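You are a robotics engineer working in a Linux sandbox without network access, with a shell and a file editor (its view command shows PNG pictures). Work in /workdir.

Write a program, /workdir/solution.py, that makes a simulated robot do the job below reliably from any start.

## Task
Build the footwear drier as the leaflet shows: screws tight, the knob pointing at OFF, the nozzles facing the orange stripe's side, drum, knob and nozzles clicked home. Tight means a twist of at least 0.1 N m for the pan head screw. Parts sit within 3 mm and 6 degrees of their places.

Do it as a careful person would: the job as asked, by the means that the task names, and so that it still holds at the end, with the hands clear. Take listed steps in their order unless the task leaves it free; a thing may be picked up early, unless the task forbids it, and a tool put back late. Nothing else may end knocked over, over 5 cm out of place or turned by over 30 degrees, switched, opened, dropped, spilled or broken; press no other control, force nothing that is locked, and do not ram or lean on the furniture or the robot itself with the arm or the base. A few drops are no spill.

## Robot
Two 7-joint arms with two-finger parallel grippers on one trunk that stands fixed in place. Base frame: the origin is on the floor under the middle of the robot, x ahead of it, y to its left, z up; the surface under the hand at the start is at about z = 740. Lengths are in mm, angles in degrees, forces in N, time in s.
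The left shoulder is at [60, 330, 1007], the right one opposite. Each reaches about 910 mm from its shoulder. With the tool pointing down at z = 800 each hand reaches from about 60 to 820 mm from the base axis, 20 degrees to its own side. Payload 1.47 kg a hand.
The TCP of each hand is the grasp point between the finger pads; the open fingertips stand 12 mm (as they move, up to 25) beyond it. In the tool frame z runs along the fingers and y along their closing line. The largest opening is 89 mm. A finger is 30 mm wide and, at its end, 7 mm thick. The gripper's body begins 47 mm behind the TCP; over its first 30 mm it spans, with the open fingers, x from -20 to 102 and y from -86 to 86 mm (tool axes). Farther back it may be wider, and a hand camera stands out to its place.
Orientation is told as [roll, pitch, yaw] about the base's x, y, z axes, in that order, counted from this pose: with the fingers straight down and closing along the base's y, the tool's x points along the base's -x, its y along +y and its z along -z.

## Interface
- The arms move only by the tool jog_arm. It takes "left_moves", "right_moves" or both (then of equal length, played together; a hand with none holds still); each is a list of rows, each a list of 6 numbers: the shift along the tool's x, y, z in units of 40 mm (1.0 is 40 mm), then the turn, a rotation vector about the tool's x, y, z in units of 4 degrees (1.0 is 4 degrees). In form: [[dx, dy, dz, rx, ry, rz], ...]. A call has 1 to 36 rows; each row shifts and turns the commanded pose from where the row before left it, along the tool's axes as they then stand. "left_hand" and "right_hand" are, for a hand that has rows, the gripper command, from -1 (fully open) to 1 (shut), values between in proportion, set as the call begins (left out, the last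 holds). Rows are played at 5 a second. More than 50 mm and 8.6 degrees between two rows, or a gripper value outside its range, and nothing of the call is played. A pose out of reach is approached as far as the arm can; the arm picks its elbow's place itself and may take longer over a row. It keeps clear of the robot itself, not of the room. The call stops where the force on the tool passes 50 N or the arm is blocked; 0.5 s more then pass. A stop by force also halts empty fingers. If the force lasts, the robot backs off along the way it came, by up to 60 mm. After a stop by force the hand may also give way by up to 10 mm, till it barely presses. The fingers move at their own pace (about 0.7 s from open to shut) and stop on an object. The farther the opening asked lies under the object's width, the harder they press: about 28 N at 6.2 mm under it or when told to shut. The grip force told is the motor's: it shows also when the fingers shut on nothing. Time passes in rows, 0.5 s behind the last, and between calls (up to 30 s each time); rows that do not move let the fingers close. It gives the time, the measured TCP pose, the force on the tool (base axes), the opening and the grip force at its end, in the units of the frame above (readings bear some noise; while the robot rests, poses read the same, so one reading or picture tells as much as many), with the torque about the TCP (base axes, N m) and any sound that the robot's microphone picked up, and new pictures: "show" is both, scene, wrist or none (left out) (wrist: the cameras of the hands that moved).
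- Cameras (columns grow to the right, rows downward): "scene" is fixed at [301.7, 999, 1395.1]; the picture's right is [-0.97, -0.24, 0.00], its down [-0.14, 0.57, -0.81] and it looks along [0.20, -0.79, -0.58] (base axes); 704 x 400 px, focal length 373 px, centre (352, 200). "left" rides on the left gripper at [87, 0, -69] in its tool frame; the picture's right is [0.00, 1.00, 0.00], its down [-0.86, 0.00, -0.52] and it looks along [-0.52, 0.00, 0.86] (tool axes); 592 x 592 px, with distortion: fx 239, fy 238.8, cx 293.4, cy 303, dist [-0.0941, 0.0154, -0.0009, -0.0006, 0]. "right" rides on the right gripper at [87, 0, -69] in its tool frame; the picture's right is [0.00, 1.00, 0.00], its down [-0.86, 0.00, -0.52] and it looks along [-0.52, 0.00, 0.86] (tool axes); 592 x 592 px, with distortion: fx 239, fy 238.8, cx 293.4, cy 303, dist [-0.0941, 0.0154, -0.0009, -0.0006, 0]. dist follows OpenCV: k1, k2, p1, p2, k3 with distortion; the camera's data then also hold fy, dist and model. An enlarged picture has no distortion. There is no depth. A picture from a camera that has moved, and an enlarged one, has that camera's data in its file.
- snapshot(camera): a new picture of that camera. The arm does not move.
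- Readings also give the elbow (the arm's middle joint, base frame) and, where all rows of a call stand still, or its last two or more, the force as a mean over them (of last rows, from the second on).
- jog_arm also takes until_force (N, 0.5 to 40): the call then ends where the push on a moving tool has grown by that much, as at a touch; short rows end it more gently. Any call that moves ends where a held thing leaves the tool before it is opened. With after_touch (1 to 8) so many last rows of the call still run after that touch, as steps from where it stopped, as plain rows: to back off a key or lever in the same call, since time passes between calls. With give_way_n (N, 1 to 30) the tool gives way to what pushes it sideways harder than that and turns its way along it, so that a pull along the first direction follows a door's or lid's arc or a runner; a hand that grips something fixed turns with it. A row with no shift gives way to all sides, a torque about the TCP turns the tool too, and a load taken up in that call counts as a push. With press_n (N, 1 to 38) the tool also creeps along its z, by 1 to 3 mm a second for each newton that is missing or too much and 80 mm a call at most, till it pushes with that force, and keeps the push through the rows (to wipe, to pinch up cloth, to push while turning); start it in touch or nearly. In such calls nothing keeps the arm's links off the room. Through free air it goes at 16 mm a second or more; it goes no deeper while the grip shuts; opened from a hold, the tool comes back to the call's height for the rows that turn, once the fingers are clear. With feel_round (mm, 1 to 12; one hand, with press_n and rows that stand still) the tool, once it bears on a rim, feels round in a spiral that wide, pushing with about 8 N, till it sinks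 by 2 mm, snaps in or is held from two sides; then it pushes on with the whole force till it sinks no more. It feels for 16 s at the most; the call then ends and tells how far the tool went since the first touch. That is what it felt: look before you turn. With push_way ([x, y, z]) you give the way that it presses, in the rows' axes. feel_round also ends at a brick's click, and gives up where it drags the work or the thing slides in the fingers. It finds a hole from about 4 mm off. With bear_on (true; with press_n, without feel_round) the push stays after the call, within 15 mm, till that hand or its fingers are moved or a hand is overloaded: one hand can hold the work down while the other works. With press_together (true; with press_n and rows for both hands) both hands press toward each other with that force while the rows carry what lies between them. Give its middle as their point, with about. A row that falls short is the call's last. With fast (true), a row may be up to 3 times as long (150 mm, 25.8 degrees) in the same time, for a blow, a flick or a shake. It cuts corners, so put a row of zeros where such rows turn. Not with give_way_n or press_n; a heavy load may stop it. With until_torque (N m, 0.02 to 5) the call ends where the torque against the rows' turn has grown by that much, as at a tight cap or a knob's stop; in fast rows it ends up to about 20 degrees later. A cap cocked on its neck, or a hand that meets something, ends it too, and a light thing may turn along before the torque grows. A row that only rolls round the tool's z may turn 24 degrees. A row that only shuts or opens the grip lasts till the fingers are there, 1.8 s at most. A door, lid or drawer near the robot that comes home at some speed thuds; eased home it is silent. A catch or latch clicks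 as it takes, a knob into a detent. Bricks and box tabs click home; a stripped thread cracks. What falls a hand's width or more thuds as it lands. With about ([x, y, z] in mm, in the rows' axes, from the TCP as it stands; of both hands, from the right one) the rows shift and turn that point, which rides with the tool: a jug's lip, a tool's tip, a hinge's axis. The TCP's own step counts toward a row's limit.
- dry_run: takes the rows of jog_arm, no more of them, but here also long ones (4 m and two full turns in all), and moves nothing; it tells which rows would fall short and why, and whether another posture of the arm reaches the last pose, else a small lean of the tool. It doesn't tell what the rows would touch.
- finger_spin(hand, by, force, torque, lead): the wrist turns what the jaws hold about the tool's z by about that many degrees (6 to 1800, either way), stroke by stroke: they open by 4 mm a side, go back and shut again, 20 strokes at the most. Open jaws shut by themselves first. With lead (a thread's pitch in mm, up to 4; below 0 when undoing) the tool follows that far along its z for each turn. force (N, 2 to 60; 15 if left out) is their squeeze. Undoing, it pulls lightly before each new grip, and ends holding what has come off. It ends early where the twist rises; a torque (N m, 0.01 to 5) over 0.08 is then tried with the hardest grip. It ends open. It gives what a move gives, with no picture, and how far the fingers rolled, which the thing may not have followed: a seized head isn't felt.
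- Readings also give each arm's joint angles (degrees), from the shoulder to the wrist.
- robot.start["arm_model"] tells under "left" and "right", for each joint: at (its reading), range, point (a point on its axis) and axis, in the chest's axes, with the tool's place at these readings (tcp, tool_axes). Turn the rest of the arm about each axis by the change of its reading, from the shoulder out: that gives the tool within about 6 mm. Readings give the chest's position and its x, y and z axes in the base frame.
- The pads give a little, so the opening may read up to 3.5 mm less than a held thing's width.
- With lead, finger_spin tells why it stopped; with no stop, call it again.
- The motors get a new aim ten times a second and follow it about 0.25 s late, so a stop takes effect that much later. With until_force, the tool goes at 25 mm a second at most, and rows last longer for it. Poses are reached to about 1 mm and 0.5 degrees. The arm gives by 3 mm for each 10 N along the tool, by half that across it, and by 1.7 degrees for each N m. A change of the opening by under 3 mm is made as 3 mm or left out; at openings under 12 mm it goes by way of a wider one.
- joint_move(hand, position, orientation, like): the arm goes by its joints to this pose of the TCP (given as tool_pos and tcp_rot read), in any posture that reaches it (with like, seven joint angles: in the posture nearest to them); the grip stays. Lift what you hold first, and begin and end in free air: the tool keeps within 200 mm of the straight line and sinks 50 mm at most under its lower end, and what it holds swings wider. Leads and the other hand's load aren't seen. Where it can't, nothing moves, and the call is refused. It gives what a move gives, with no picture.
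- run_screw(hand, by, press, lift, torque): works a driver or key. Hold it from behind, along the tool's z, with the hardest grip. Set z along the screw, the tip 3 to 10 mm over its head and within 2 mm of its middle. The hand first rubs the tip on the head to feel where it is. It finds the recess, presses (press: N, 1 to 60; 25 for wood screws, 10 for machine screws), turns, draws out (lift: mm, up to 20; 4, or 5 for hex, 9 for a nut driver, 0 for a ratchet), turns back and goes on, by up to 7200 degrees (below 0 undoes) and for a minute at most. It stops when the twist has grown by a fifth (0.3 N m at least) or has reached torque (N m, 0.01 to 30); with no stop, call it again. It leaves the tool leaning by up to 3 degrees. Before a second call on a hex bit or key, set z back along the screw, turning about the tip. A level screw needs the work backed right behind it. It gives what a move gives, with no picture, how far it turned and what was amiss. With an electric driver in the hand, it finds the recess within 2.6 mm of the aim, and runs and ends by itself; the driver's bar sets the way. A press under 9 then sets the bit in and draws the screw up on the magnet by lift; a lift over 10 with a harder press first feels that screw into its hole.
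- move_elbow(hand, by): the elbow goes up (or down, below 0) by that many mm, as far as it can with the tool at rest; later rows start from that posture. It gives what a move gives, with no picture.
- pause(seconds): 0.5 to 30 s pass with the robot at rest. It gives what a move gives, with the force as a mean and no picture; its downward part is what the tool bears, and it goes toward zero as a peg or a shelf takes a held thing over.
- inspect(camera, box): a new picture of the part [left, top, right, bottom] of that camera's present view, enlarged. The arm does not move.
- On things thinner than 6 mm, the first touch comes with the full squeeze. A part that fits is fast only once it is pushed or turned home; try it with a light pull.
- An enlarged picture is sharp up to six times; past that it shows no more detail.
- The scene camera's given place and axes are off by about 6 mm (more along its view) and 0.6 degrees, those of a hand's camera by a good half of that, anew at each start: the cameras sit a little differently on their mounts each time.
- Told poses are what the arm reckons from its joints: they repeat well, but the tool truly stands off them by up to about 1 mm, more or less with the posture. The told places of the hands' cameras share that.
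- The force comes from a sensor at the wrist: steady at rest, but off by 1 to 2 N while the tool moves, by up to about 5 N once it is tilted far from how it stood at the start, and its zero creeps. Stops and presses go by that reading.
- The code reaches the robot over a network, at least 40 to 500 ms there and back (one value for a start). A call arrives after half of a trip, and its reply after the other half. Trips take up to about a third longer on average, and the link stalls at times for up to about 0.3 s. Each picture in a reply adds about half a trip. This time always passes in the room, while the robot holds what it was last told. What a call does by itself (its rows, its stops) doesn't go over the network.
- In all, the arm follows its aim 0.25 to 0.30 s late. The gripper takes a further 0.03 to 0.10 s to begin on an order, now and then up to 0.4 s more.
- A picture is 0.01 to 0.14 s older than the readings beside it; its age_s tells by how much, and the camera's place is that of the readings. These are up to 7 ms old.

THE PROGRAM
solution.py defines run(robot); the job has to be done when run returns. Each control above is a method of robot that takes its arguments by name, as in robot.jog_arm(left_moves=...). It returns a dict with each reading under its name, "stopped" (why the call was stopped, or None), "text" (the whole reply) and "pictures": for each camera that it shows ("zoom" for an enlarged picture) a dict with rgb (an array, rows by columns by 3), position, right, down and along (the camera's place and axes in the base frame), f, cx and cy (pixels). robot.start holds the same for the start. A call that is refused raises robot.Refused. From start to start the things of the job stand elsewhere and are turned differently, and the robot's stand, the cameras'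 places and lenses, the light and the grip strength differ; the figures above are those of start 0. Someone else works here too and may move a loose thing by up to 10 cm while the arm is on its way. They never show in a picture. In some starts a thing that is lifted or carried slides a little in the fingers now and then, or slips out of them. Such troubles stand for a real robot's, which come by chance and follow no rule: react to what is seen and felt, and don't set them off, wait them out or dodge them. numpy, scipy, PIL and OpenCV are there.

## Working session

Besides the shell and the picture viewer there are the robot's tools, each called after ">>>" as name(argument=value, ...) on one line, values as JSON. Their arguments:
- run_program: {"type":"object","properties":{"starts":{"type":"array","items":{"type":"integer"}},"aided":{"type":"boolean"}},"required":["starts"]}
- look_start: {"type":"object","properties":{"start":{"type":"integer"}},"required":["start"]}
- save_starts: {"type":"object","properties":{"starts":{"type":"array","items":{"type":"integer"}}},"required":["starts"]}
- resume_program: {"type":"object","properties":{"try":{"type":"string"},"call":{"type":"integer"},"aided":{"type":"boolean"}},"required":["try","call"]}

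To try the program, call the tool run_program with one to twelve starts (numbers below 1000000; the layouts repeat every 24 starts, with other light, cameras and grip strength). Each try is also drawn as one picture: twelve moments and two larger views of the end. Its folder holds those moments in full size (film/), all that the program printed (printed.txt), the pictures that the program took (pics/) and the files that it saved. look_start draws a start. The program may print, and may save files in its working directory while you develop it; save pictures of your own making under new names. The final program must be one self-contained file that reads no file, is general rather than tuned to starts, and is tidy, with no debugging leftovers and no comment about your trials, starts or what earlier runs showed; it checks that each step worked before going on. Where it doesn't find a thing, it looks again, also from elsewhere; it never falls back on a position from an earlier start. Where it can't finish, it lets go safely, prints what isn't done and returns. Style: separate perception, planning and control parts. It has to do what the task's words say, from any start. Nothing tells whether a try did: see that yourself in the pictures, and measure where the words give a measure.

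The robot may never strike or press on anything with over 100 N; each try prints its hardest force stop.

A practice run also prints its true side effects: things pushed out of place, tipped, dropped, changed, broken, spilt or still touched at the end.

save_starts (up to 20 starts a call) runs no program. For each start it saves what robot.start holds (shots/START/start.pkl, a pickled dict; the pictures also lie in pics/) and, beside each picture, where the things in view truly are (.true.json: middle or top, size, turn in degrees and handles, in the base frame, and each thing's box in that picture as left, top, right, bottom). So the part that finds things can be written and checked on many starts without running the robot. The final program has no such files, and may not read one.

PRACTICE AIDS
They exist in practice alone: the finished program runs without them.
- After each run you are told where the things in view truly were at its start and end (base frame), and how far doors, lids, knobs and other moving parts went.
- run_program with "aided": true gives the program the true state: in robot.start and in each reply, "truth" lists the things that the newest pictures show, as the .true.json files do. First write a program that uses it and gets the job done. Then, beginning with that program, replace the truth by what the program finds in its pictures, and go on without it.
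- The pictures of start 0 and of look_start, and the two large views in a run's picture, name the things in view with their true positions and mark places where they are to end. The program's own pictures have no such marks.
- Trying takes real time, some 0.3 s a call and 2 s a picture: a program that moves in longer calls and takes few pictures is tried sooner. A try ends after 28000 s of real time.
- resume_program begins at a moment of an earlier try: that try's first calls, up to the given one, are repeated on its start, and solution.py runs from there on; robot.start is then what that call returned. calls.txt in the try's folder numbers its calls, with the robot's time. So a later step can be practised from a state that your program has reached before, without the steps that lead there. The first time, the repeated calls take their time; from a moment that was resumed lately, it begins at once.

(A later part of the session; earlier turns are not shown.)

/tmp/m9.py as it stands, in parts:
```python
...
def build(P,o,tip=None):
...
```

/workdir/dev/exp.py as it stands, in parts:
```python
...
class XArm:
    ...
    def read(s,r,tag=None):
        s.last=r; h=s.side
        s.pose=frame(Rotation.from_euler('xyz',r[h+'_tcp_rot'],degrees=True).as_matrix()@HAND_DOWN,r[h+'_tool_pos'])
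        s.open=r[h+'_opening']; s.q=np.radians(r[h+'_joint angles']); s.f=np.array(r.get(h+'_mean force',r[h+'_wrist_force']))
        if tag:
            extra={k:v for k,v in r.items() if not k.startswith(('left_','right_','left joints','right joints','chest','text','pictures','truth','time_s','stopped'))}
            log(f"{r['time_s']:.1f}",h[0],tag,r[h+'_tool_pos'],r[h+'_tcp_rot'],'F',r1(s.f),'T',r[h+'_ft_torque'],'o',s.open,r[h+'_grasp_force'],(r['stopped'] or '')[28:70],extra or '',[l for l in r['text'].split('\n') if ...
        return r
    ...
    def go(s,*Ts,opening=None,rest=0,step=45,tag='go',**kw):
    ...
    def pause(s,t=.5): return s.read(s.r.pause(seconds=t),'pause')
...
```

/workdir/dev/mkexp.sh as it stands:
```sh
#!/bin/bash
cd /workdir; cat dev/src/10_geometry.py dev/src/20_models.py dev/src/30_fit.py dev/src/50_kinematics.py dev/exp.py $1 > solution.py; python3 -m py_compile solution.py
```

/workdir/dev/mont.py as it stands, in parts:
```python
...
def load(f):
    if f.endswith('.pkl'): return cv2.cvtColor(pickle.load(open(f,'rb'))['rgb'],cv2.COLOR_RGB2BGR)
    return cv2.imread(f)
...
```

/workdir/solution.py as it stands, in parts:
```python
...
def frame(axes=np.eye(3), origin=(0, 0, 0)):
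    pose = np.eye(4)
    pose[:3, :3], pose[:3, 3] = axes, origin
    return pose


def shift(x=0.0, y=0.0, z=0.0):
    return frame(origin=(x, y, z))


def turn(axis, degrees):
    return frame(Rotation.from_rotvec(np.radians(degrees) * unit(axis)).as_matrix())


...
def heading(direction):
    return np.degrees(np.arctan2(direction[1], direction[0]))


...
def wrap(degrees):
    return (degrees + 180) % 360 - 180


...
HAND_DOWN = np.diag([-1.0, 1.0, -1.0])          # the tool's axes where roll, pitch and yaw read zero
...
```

View /tmp/a.png

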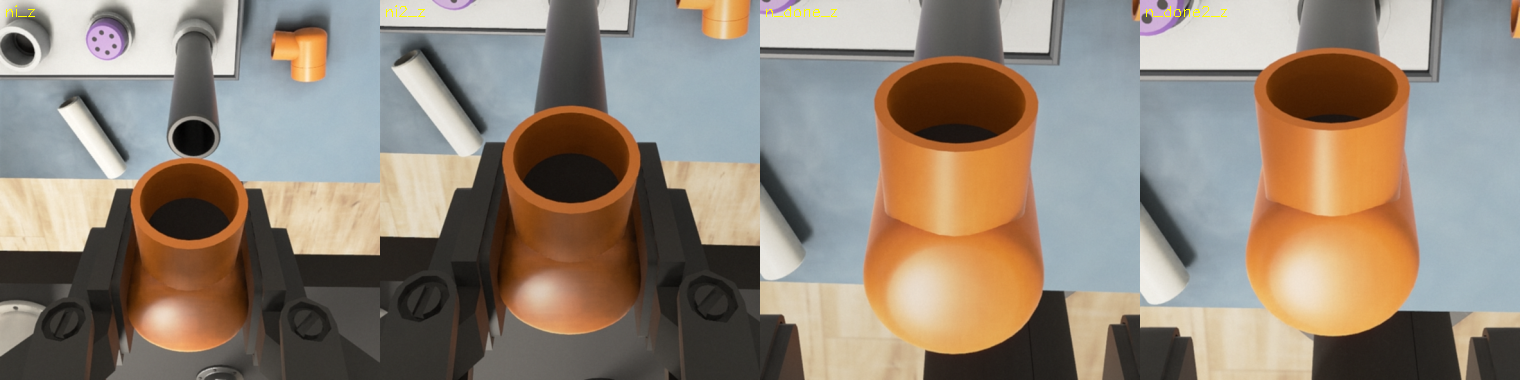

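```bash
cd /workdir
python3 - <<'E'
import pickle,json,glob,numpy as np
for n in list(range(0,27))+[39,49,50,1001,1002]:
    s=pickle.load(open(f'shots/{n}/start.pkl','rb'))
    zs=[t['foot_top_z'][0] for f in glob.glob(f'shots/{n}/pics/*.true.json') for t in (lambda d:d if isinstance(d,list) else d.get('things',d))(json.load(open(f))) if t['name']=='drier case']
    print(n,np.round(s['left_tool_pos']),np.round(s['left_tcp_rot']),np.round(s['right_tool_pos']),np.round(s['right_tcp_rot']),s['chest position'],zs[:1],np.round(s['pictures']['scene']['position']),s['pictures']['left']['f'],s['left_opening'])
print(s['arm_model']['left']['range'],s['arm_model']['left']['point'])
E
```

```text
0 [ 392.  246. 1080.] [0. 0. 0.] [ 432. -168.  994.] [ 0. -0.  0.] [-0.0, 0.0, 1007.1] [740.0] [ 302.  999. 1395.] 239.0 88.8
1 [ 398.  235. 1053.] [ 0. -0.  0.] [ 447. -118. 1012.] [0. 0. 0.] [-0.1, -0.1, 1007.1] [740.0] [ 183.  898. 1427.] 239.0 88.8
2 [ 272.  670. 1015.] [0. 0. 0.] [ 388.  -58. 1086.] [0. 0. 0.] [0.1, -0.1, 1007.1] [740.0] [ 368. 1390. 1609.] 239.0 88.8
3 [ 431.  170. 1056.] [ 0. -0.  0.] [ 422. -190. 1061.] [ 0. -0. -0.] [0.1, 0.2, 1007.0] [740.0] [ 308.  889. 1532.] 239.0 88.9
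4 [ 406.  220. 1054.] [-0.  0. -0.] [ 382.  -81. 1074.] [0. 0. 0.] [0.1, 0.2, 1006.9] [740.0] [ 308. 1067. 1443.] 239.0 88.8
5 [ 410.  215. 1097.] [0. 0. 0.] [ 452. -102. 1008.] [0. 0. 0.] [0.1, 0.2, 1007.0] [740.0] [ 169.  908. 1440.] 239.0 88.9
6 [ 452.  226. 1009.] [0. 0. 0.] [ 383.  -81. 1070.] [0. 0. 0.] [0.0, 0.1, 1006.8] [740.0] [-115. 1160. 1552.] 239.0 88.9
7 [ 435.  334. 1055.] [ 0. -0.  0.] [ 449. -110. 1011.] [0. 0. 0.] [0.1, 0.0, 1007.2] [740.0] [ 312. 1010. 1564.] 239.0 88.8
8 [ 410.  216. 1029.] [0. 0. 0.] [ 372. -122. 1083.] [0. 0. 0.] [-0.1, 0.1, 1007.0] [740.0] [ 401. -576. 1621.] 239.0 88.7
9 [ 422.  189. 1044.] [0. 0. 0.] [ 451. -101. 1038.] [0. 0. 0.] [-0.0, 0.0, 1007.2] [740.0] [  58.  785. 1475.] 239.0 88.8
10 [ 392.  247. 1088.] [0. 0. 0.] [ 435. -159.  996.] [0. 0. 0.] [-0.1, 0.0, 1007.2] [740.0] [ 271.  910. 1443.] 239.0 88.9
11 [ 413.  209. 1048.] [ 0.  0. -0.] [ 443. -135. 1030.] [ 0. -0.  0.] [0.2, -0.1, 1007.3] [740.0] [ 366.  954. 1422.] 239.0 88.7
12 [ 367.  388. 1095.] [0. 0. 0.] [ 462.   25. 1038.] [0. 0. 0.] [0.2, 0.1, 1007.1] [740.0] [  77. 1240. 1789.] 239.0 88.8
13 [ 470.  401. 1017.] [0. 0. 0.] [ 485. -117. 1013.] [ 0.  0. -0.] [-0.0, -0.0, 1007.0] [740.0] [ 191.  243. 1860.] 239.0 88.7
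14 [ 387.  254. 1080.] [-0.  0.  0.] [ 427. -178. 1025.] [0. 0. 0.] [0.1, 0.1, 1007.1] [740.0] [ 124.  914. 1493.] 239.0 88.8
15 [545. 326. 991.] [ 0. -0.  0.] [ 388.  -52. 1057.] [0. 0. 0.] [-0.1, -0.1, 1006.9] [740.0] [ 559. -723. 1403.] 239.0 88.9
16 [ 412.  211. 1085.] [0. 0. 0.] [ 381.  -88. 1066.] [0. 0. 0.] [-0.1, 0.0, 1007.0] [740.0] [  60.  869. 1401.] 239.0 89.0
17 [ 442.  134. 1019.] [0. 0. 0.] [ 426. -181. 1012.] [-0. -0.  0.] [-0.0, -0.1, 1007.2] [740.0] [ 225.  794. 1557.] 239.0 88.8
18 [ 398.  237. 1051.] [ 0. -0.  0.] [ 382.  -85. 1061.] [0. 0. 0.] [-0.0, 0.3, 1007.0] [740.0] [ 347.  846. 1623.] 239.0 88.7
19 [ 436.  155. 1061.] [0. 0. 0.] [ 421. -191. 1029.] [0. 0. 0.] [0.0, 0.0, 1007.0] [740.0] [ 173.  777. 1497.] 239.0 88.8
20 [ 458.  274. 1020.] [-0.  0.  0.] [ 382.  -87. 1083.] [0. 0. 0.] [0.1, -0.1, 1007.1] [740.0] [ 168. -946. 1612.] 239.0 88.7
21 [ 434.  160. 1016.] [ 0.  0. -0.] [ 437. -152.  996.] [0. 0. 0.] [-0.0, -0.0, 1007.1] [740.0] [ 211.  769. 1624.] 239.0 88.8
22 [ 420.  194. 1074.] [ 0.  0. -0.] [ 440. -144. 1024.] [0. 0. 0.] [0.1, 0.1, 1006.9] [740.0] [  72.  969. 1860.] 239.0 88.8
23 [ 427.  179. 1002.] [0. 0. 0.] [ 421. -193. 1047.] [ 0. -0. -0.] [0.0, -0.2, 1007.1] [740.0] [ 152.  748. 1565.] 239.0 88.9
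24 [ 406.  223. 1069.] [ 0. -0.  0.] [ 451. -103. 1042.] [0. 0. 0.] [-0.0, -0.0, 1007.0] [740.0] [ 270. -618. 1515.] 239.0 88.7
25 [ 405.  223. 1070.] [0. 0. 0.] [ 457.  -71. 1008.] [ 0. -0.  0.] [-0.0, -0.0, 1006.9] [740.0] [ 222.  904. 1442.] 239.0 88.8
26 [ 389.  252. 1070.] [-0. -0.  0.] [ 386.  -69. 1065.] [ 0. -0. -0.] [-0.1, -0.0, 1007.0] [740.0] [ 306.  900. 1634.] 239.0 88.9
39 [ 407.  220. 1071.] [-0. -0.  0.] [460. -49. 991.] [0. 0. 0.] [0.1, -0.0, 1007.1] [740.0] [  31.  851. 1413.] 239.0 88.8
49 [ 420.  294. 1022.] [ 0.  0. -0.] [ 380.  -96. 1095.] [0. 0. 0.] [-0.1, -0.0, 1007.0] [740.0] [ 222. -561. 1547.] 239.0 88.8
50 [ 397.  357. 1044.] [-0.  0.  0.] [ 450. -107. 1007.] [0. 0. 0.] [-0.1, 0.1, 1007.0] [740.0] [ 394.  946. 1613.] 239.0 88.8
1001 [495. 202. 991.] [-0.  0.  0.] [ 372. -121. 1070.] [ 0. -0.  0.] [0.0, -0.0, 1006.8] [740.0] [ 316.  879. 1480.] 239.0 88.7
1002 [ 415.  204. 1074.] [ 0. -0.  0.] [ 361. -152. 1093.] [0. 0. 0.] [-0.0, 0.0, 1006.9] [740.0] [ 354.  965. 1486.] 239.0 88.7
[[-175.0, 175.0], [-116.0, 118.0], [-175.0, 175.0], [-3.0, 181.0], [-175.0, 175.0], [-95.0, 178.0], [-175.0, 175.0]] [[60.0, 330.0, 0.0], [60.0, 330.0, 0.0], [-21.7, 393.3, 274.2], [24.1, 374.9, 292.1], [345.8, 235.8, 313.7], [345.8, 235.8, 313.7], [415.1, 204.2, 216.8]]
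```

```bash
cd /workdir && mkdir -p dev/old && cp dev/src/*.py dev/old/
sed -i 's#dev/src/#dev/old/#g' dev/mkexp.sh && cat > /tmp/c1.py <<'E'
import pickle
def down(x,y,z,yaw=180,lean=0): return shift(x,y,z)@turn(Z,yaw)@turn(Y,lean)@frame(HAND_DOWN)
def run(robot):
    L=XArm(robot,'left'); R=XArm(robot,'right'); out={'start':{k:v for k,v in robot.start.items() if k!='pictures'},'views':[],'fingers':[],'truth':[]}
    out['start']['pictures']={k:{a:b for a,b in p.items() if a!='rgb'} for k,p in robot.start['pictures'].items()}
    def keep(A,key,r,name):
        p=r['pictures'][name]; p=dict(p,tool=A.pose,opening=A.open,side=A.side,q=A.q); p['rgb']=cv2.imencode('.png',p['rgb'])[1]; out[key].append(p); out['truth']+=r.get('truth',[])
    def goto(A,x,y,z,lean=0):
        T=down(x,y,z,180,lean); p=A.pose; yaw=heading(-p[:3,0])%360
        if abs(wrap(yaw))<20:
            s=-np.sign(A.q[6]); A.go(shift(z=1100-p[2,3])@p,down(*(p[:2,3]+T[:2,3])/2,1100,90*s),T)
        else: A.go(T)
        A.go(rest=1); A.read(robot.pause(seconds=.5),'at')
    goto(R,300,-420,1100); goto(L,330,480,1100)
    for A,spots,home in ((L,((380,700),(620,580),(400,420),(660,300),(400,130),(620,60)),(330,480)),(R,((400,-60),(640,-130),(640,-350),(400,-330)),(300,-420))):
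        for i,(x,y) in enumerate(spots):
            goto(A,x,y,1060,28); keep(A,'views',robot.snapshot(camera=A.side),A.side)
            if i==2:
                for box in ([60,290,290,520],[300,290,530,520]): keep(A,'fingers',robot.inspect(camera=A.side,box=box),'zoom')
        goto(A,*home,1100)
    pickle.dump(out,open('survey.pkl','wb'))
E
dev/mkexp.sh /tmp/c1.py; python3 - <<'E'
exec(open('/workdir/solution.py').read())
print(np.round(down(0,0,0,180,28),2))
E
```

```text
[[ 0.88 -0.    0.47  0.  ]
 [-0.   -1.   -0.    0.  ]
 [ 0.47  0.   -0.88  0.  ]
 [ 0.    0.    0.    1.  ]]
```

```bash
cd /workdir && ls -la . dev dev/src
```

```text
.:
total 76
drwxr-xr-x  8 agent agent  4096 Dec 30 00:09 .
drwxr-xr-x 22 root  root   4096 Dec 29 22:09 ..
drwxr-xr-x  2 agent agent  4096 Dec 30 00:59 __pycache__
drwxr-xr-x  4 agent agent  4096 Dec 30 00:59 dev
drwxr-xr-x  2 agent agent  4096 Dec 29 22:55 pics
drwxr-xr-x 25 agent agent  4096 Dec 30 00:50 runs
drwxr-xr-x 34 agent agent  4096 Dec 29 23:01 shots
-rw-r--r--  1 agent agent 38615 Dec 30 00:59 solution.py
drwxr-xr-x  3 agent agent  4096 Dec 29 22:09 start0

dev:
total 72
drwxr-xr-x 4 agent agent 4096 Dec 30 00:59 .
drwxr-xr-x 8 agent agent 4096 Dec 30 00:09 ..
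-rw-r--r-- 1 agent agent 2545 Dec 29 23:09 ba.py
-rw-r--r-- 1 agent agent 6135 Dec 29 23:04 base.py
-rw-r--r-- 1 agent agent  176 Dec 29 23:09 cal0.npy
-rw-r--r-- 1 agent agent 7407 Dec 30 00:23 exp.py
-rwxr-xr-x 1 agent agent  138 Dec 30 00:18 lg.sh
-rw-r--r-- 1 agent agent 2041 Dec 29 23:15 meas.py
-rwxr-xr-x 1 agent agent  179 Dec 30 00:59 mkexp.sh
-rw-r--r-- 1 agent agent  853 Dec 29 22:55 mont.py
-rw-r--r-- 1 agent agent  256 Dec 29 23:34 mountL.npy
-rw-r--r-- 1 agent agent  256 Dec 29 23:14 mountR.npy
drwxr-xr-x 2 agent agent 4096 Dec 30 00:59 old
-rw-r--r-- 1 agent agent  474 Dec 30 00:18 pm.py
-rw-r--r-- 1 agent agent 1564 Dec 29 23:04 rect.py
drwxr-xr-x 2 agent agent 4096 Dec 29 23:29 src

dev/src:
total 44
drwxr-xr-x 2 agent agent  4096 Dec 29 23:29 .
drwxr-xr-x 4 agent agent  4096 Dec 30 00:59 ..
-rw-r--r-- 1 agent agent 10222 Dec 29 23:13 10_geometry.py
-rw-r--r-- 1 agent agent  6442 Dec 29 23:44 20_models.py
-rw-r--r-- 1 agent agent  9092 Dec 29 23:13 30_fit.py
-rw-r--r-- 1 agent agent  3985 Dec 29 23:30 50_kinematics.py
```

```bash
cd /workdir && cat dev/src/10_geometry.py dev/src/20_models.py
```

```text
"""Builds the footwear drier that the leaflet shows.

Lengths are in mm, angles in degrees, forces in N. A pose is a 4 x 4 matrix in the robot's base frame.

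The file has five parts:
  GEOMETRY    poses, convex solids, and the shapes of the parts and of the gripper
  PERCEPTION  finds those shapes in pictures and keeps a model of the table top
  PLANNING    arm kinematics, collision tests, and the choice of grips, views and free places
  CONTROL     the robot's calls: moving, looking, gripping, pressing
  JOB         the leaflet's steps, each with its check
"""
import itertools

import cv2
import numpy as np
from scipy.spatial import ConvexHull, cKDTree
from scipy.spatial.transform import Rotation

cv2.setNumThreads(1)


# ======================================================================================================
# GEOMETRY
# ======================================================================================================

X, Y, Z = np.eye(3)
inv = np.linalg.inv
norm = np.linalg.norm


def unit(vector):
    vector = np.asarray(vector, float)
    return vector / np.maximum(norm(vector, axis=-1, keepdims=True), 1e-12)


def frame(axes=np.eye(3), origin=(0, 0, 0)):
    pose = np.eye(4)
    pose[:3, :3], pose[:3, 3] = axes, origin
    return pose


def shift(x=0.0, y=0.0, z=0.0):
    return frame(origin=(x, y, z))


def turn(axis, degrees):
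    return frame(Rotation.from_rotvec(np.radians(degrees) * unit(axis)).as_matrix())


def about(point, motion):
    """The same motion, with its turn made about the given point."""
    return shift(*point) @ motion @ shift(*-np.asarray(point, float))


def carry(pose, points):
    return points @ pose[:3, :3].T + pose[:3, 3]


def twist_of(pose):
    """Shift (mm) and rotation vector (degrees) of a pose."""
    return np.r_[pose[:3, 3], np.degrees(Rotation.from_matrix(pose[:3, :3]).as_rotvec())]


def pose_of(twist):
    return frame(Rotation.from_rotvec(np.radians(twist[3:])).as_matrix(), twist[:3])


def between(start, end, share):
    """The pose that lies this share of the way along the straight line from start to end."""
    return start @ pose_of(twist_of(inv(start) @ end) * share)


def gap(a, b):
    """Distance and angle between two poses."""
    twist = twist_of(inv(a) @ b)
    return norm(twist[:3]), norm(twist[3:])


def angle_between(a, b):
    return np.degrees(np.arccos(np.clip(unit(a) @ unit(b), -1, 1)))


def swing(a, b):
    """The smallest turn that takes direction a to direction b."""
    axis = np.cross(a, b)
    if norm(axis) < 1e-9:
        axis = np.cross(a, X if abs(unit(a)[0]) < 0.9 else Y)
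    return turn(axis, angle_between(a, b))


def heading(direction):
    return np.degrees(np.arctan2(direction[1], direction[0]))


def bearing(degrees):
    return np.array([np.cos(np.radians(degrees)), np.sin(np.radians(degrees)), 0.0])


def wrap(degrees):
    return (degrees + 180) % 360 - 180


def lathe(*profile, at=(0, 0), sides=32):
    """Corners of a round body about an upright axis, from (radius, height) pairs."""
    ring = np.array([bearing(360 * k / sides) for k in range(sides)])
    return np.vstack([ring * radius + (*at, height) for radius, height in profile])


def slab(*profile, at=(0, 0)):
    """Corners of an oblong body, from (length, width, height) triples."""
    ring = np.array([(1, 1, 0), (-1, 1, 0), (-1, -1, 0), (1, -1, 0)]) / 2
    return np.vstack([ring * (length, width, 0) + (*at, height) for length, width, height in profile])


def along_lines(starts, ends, spacing):
    """Points spread over straight lines, and the index of each point's line."""
    counts = np.maximum(1, np.round(norm(ends - starts, axis=1) / spacing)).astype(int)
    line = np.repeat(np.arange(len(starts)), counts)
    share = (np.arange(counts.sum()) - (np.cumsum(counts) - counts)[line] + 0.5) / counts[line]
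    return starts[line] + share[:, None] * (ends - starts)[line], line


class Solid:
    """A convex body of one colour, which may have a convex cavity."""

    def __init__(self, corners, colour=None, cavity=None, sharp=True):
        self.hull = ConvexHull(corners)
        self.corners = corners[self.hull.vertices]
        self.planes = np.unique(np.round(self.hull.equations, 5), axis=0)
        self.colour, self.sharp = colour, sharp
        self.cavity = None if cavity is None else Solid(cavity)
        self.centre = (corners.min(0) + corners.max(0)) / 2
        self.radius = norm(corners - self.centre, axis=1).max()

    def distance(self, points):
        """How far points lie outside the body (a lower bound); below zero inside."""
        outside = (points @ self.planes[:, :3].T + self.planes[:, 3]).max(1)
        return outside if self.cavity is None else np.maximum(outside, -self.cavity.distance(points))

    def _crossing(self, eye, points, grown):
        """The stretch of each ray from the eye (0) to a point (1) that lies within the convex hull."""
        first = self.planes[:, :3] @ eye + self.planes[:, 3] - grown
        slope = (points - eye) @ self.planes[:, :3].T
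        slope[np.abs(slope) < 1e-9] = 1e-9
        at = -first / slope
        return np.where(slope < 0, at, 0).max(1), np.where(slope > 0, at, 9).min(1)

    def hides(self, eye, points, slack):
        """Which points the body hides from the eye; the last stretch (slack) of each ray does not count."""
        rays = points - eye
        lengths = norm(rays, axis=1)
        nearest = np.clip(rays @ (self.centre - eye) / lengths ** 2, 0, 1)
        close = np.flatnonzero(norm(eye + nearest[:, None] * rays - self.centre, axis=1) < self.radius)
        hidden = np.zeros(len(points), bool)
        if len(close):
            enter, leave = self._crossing(eye, points[close], -0.2)
            leave = np.minimum(leave, 1 - slack / lengths[close])
            hit = enter < leave
            if self.cavity is not None:
                free_from, free_to = self.cavity._crossing(eye, points[close], 0.2)
                hit &= (enter < free_from) | (leave > free_to)
            hidden[close] = hit
        return hidden

    def edges(self, spacing):
        """Rows of: a point on an edge, the edge's direction, and the normals of the two faces that meet there."""
        hull = self.hull
        face, corner = np.nonzero(hull.neighbors > np.arange(len(hull.neighbors))[:, None])
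        one, other = hull.equations[face, :3], hull.equations[hull.neighbors[face, corner], :3]
        starts = hull.points[hull.simplices[face, (corner + 1) % 3]]
        ends = hull.points[hull.simplices[face, (corner + 2) % 3]]
        real = (one * other).sum(1) < 0.99999
        points, line = along_lines(starts[real], ends[real], spacing)
        return np.c_[points, unit(ends - starts)[real][line], one[real][line], other[real][line]]

    def skin(self, spacing):
        """Points spread evenly over the surface."""
        pieces = []
        for a, b, c in self.hull.points[self.hull.simplices]:
            count = int(np.ceil(2 * max(norm(b - a), norm(c - a), norm(c - b)) / spacing))
            i, j = np.nonzero(np.add.outer(np.arange(count + 1), np.arange(count + 1)) <= count)
            pieces.append(a + np.outer(i / count, b - a) + np.outer(j / count, c - a))
        points = np.vstack(pieces)
        points = points[np.unique(np.round(points / spacing), axis=0, return_index=True)[1]]
        if self.cavity is not None:
            points = np.vstack([points, self.cavity.skin(spacing)])
            points = points[self.distance(points) < 0.05]
        return points


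class Shape:
    """Solids that make up one thing, with the closed lines (rims, marks) that show on them."""

    def __init__(self, solids, lines=(), spacing=2.0):
        self.solids = solids
        self.corners = np.vstack([solid.corners for solid in solids])
        self.centre = (self.corners.min(0) + self.corners.max(0)) / 2
        self.radius = norm(self.corners - self.centre, axis=1).max()
        edges = [solid.edges(spacing) for solid in solids]
        creases = [solid.sharp & ((e[:, 6:9] * e[:, 9:]).sum(1) < 0.9) for solid, e in zip(solids, edges)]
        for loop in lines:
            ends = np.roll(loop, -1, axis=0)
            points, line = along_lines(loop, ends, spacing)
            edges.append(np.c_[points, unit(ends - loop)[line], np.zeros((len(points), 6))])
            creases.append(np.ones(len(points), bool))
        self.edges, self.creases = np.vstack(edges), np.concatenate(creases)
        skins = [solid.skin(2 * spacing) for solid in solids]
        self.skin = np.vstack(skins)
        self.colours = np.concatenate([[solid.colour] * len(s) for solid, s in zip(solids, skins)])
        outside = self.distance(self.skin) > -0.3
        self.skin, self.colours = self.skin[outside], self.colours[outside]

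    def distance(self, points):
        return np.min([solid.distance(points) for solid in self.solids], axis=0)

    def outline(self, eye):
        """Points and directions of the edges that face the eye: creases and the silhouette."""
        toward = eye - self.edges[:, :3]
        one, other = (toward * self.edges[:, 6:9]).sum(1) >= 0, (toward * self.edges[:, 9:]).sum(1) >= 0
        shown = (one != other) | (self.creases & one)
        return self.edges[shown, :3], self.edges[shown, 3:6]


class Body:
    """A shape at a pose."""

    def __init__(self, shape, pose):
        self.shape, self.pose = shape, pose

    @property
    def centre(self):
        return carry(self.pose, self.shape.centre)

    def skin(self):
        return carry(self.pose, self.shape.skin)

    def hides(self, eye, points, slack=1.5):
        back = inv(self.pose)
        eye, points = carry(back, eye), carry(back, points)
        rays = points - eye
        nearest = np.clip(rays @ (self.shape.centre - eye) / (rays * rays).sum(1), 0, 1)
        hidden = np.zeros(len(points), bool)
        close = np.flatnonzero(norm(eye + nearest[:, None] * rays - self.shape.centre, axis=1) < self.shape.radius)
        for solid in self.shape.solids:
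            if not len(close):
                break
            hit = solid.hides(eye, points[close], slack)
            hidden[close[hit]] = True
            close = close[~hit]
        return hidden


# ---- The shapes. Each has its origin under its middle; the drier's front (the orange stripe) is toward -y. ----

TABLE = 740.0                                   # height of the table top
FLOOR, LEDGE = 8.0, 52.0                        # heights of the case's floor and of the posts that bear the plate
SOCKETS = [(x, y) for y in (50, -50) for x in (-70, 70)]
SCREW_HOLES = [(-96, 0), (96, 0)]


def tube(outer, inner, low, high, colour, at=(0, 0)):
    return Solid(lathe((outer, low), (outer, high), at=at), colour, lathe((inner, low - 1), (inner, high + 1), at=at))


def block(length, width, low, high, colour, at=(0, 0), bevel=0.0):
    top = [(length - 2 * bevel, width - 2 * bevel, high)] if bevel else []
    return Solid(slab((length, width, low), (length, width, high - bevel), *top, at=at), colour)


def peg(radius, low, high, colour, at=(0, 0), bevel=0.0):
    top = [(radius - bevel, high)] if bevel else []
    return Solid(lathe((radius, low), (radius, high - bevel), *top, at=at), colour)


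def case_shape():
    pockets = [(23.2, 51.2, 22, (-58, 0)), (23.2, 51.2, 22, (58, 0)), (41.2, 41.2, 17, (0, -48)),
               (71.2, 9.2, 22.5, (0, 60))]
    solids = [Solid(slab((220, 170, 0), (220, 170, 59)), "dark", slab((212, 162, FLOOR), (212, 162, 60))),
              tube(22, 18.6, FLOOR, 15.5, "dark", (0, 12))]
    lines = [slab((214.5, 164.5, 59)), lathe((19.8, 15.5), at=(0, 12))]
    for length, width, top, at in pockets:
        solids.append(Solid(slab((length + 6, width + 6, FLOOR), (length + 6, width + 6, top), at=at), "dark",
                            slab((length, width, 0), (length, width, 60), at=at)))
        lines.append(slab((length + 2.4, width + 2.4, top), at=at))
    for at in SCREW_HOLES:
        solids.append(tube(7.5, 3.2, FLOOR, LEDGE, "dark", at))
        lines.append(lathe((3.2, LEDGE), at=at))
    solids += [block(9, 9, FLOOR, LEDGE, "dark", (x, y)) for x in (-101.5, 101.5) for y in (-76.5, 76.5)]
    return Shape(solids, lines)


def plate_shape():
    solids = [block(211, 161, 0, 6, "pale"), tube(19, 15.6, 6, 14.7, "pale", (0, 45))]
    lines = [lathe((16.8, 14.7), at=(0, 45)), lathe((5, 6), at=(0, -48)), lathe((3, 6), at=(0, -25))]
    for at in SOCKETS:
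        solids.append(tube(18.5, 13.4, 6, 30, "pale", at))
        lines.append(lathe((14.8, 30), at=at))
    return Shape(solids, lines + [lathe((3.5, 6), at=at) for at in SCREW_HOLES])


def pipe_shape(length, colour):
    wall = Solid(lathe((12, 0), (13, 1), (13, length - 1), (12, length)), colour, lathe((10, -1), (10, length + 1)))
    return Shape([wall], [lathe((10, 0)), lathe((10, length))])


SPOUT = shift(z=28) @ turn(X, 79)


def nozzle_shape():
    shoulder = [(10.4 + 6.1 * np.cos(a), 38.6 + 6.1 * np.sin(a)) for a in np.radians([0, 20, 40, 60, 75])]
    cap = Solid(lathe((16.5, 0), *shoulder, (7.4, 45.8), (1, 46.2)), "orange", lathe((13.4, -1), (13.4, 14)))
    spout = Solid(carry(SPOUT, lathe((12.5, 0), (13.4, 34.5))), "orange", carry(SPOUT, lathe((11, 24), (11, 36))))
    return Shape([cap, spout], [lathe((16.5, 13.8)), lathe((13.9, 0)), carry(SPOUT, lathe((11, 34.5)))], 1.5)


def driver_shape():
    """The screwdriver stands on its tip."""
    return Shape([Solid(lathe((0.8, 0), (3, 4), (3, 102)), "steel"),
                  Solid(lathe((6, 102), (11.5, 105), (13.5, 110), (13, 126)), "yellow"),
                  Solid(lathe((13, 126), (15.5, 140), (16.8, 155), (16.8, 188.5)), "dark"),
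                  Solid(lathe((16.8, 188.5), (16.6, 196), (14.5, 201), (9, 204), (3, 205)), "yellow")])


def easel_shape():
    board = np.array([(x + back, y, z) for x, z in ((0, 0), (152, 272)) for y in (-212, 212) for back in (0, 4)])
    return Shape([Solid(board, "pale")], spacing=5.0)


def hand_shape(opening):
    """The gripper with its camera and wrist, in the tool's frame."""
    half, tip = opening / 2, fingertip(opening)
    elbow = np.interp(opening, (0, 89), (59, 87)), np.interp(opening, (0, 89), (-42, -70))

    def box(xs, ys, zs):
        return np.array(list(itertools.product(xs, ys, zs)), float)

    finger = [box((-16, 16), (half, half + 7), (tip - 40, tip)),
              box((-8.5, 8.5), (half + 7, half + 14.5), (tip - 40, tip - 7)),
              box((-15, 15), (half + 1, half + 18), (tip - 51, tip - 38)),
              np.array([(x, y, z) for x in (-10, 10) for y, z in (
                  (half + 3, tip - 45), (half + 18, tip - 39), (half + 34, tip - 58), elbow, (elbow[0], -90), (15, -75))])]
    body = [np.vstack([box((-22, 22), (-52, 52), (-47,)), box((-38, 38), (-52, 52), (-85, -160))]),
            box((-55, -30), (-17, 17), (-118, -80)),
            np.vstack([box((92, 107), (-15, 15), (-95, -62)), box((30, 80), (-15, 15), (-150, -95))]),
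            lathe((52, -160), (52, -290), sides=8)]
    return Shape([Solid(corners) for corners in (*finger, *(part * (1, -1, 1) for part in finger), *body)], spacing=10)


def fingertip(opening):
    """How far the fingertips stand beyond the TCP."""
    return np.sqrt(55 ** 2 - (opening / 2 - 8.9) ** 2) - 30


CASE, PLATE, NOZZLE, DRIVER, EASEL = case_shape(), plate_shape(), nozzle_shape(), driver_shape(), easel_shape()
LONG_PIPE, SHORT_PIPE = pipe_shape(160, "dark"), pipe_shape(100, "pale")
MOTOR = Shape([peg(18, 0, 21, "steel", bevel=1), peg(2, 21, 31, "steel")], spacing=1.5)
DRUM = Shape([Solid(lathe((26, 0), (26, 17)), "yellow", lathe((21, 2.7), (21, 18))), peg(7, 2.7, 17, "yellow")],
             [lathe((21, 17))], 1.5)
HEATER = Shape([block(22, 6.5, 0, 40, "red", (0, y)) for y in (-21.75, 21.75)] + [Solid(slab((22, 37, 0), (22, 37, 39)), "steel", sharp=False)],
               spacing=1.5)
FILTER = Shape([block(70, 8, 0, 41, "green", bevel=1)], spacing=1.5)
TIMER = Shape([block(40, 40, 0, 33.5, "blue", bevel=0.8), peg(3, 33.5, 63, "steel")], spacing=1.5)
POD = Shape([peg(15, 0, 24, "purple", bevel=2)], spacing=1.5)
KNOB = Shape([peg(15.9, 0, 12, "dark"), peg(15, 12, 16.7, "dark", bevel=1.3)], [slab((3.5, 13, 17), at=(0, 7))], 1.0)
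SCREW = Shape([Solid(lathe((2.2, 0), (2.8, 0.7), (2.8, 16)), "steel"), peg(5.5, 16, 20, "steel", bevel=1)], spacing=0.7)
JIG = Shape([block(95, 110, 0, 11.5, "wood"), block(38, 80, 11.5, 19.7, "wood", (-28.5, -10)),
             Solid(slab((34, 33.5, 11.5), (34, 33.5, 84.5), at=(28, 33)), "wood", lathe((4, 11.5), (4, 86), at=(28, 33)))])
RACK = Shape([block(250, 60, 0, 10, "wood")] + [peg(9, 10, 32, "wood", (x, 0), 2) for x in (-96, -32, 32, 96)])
```

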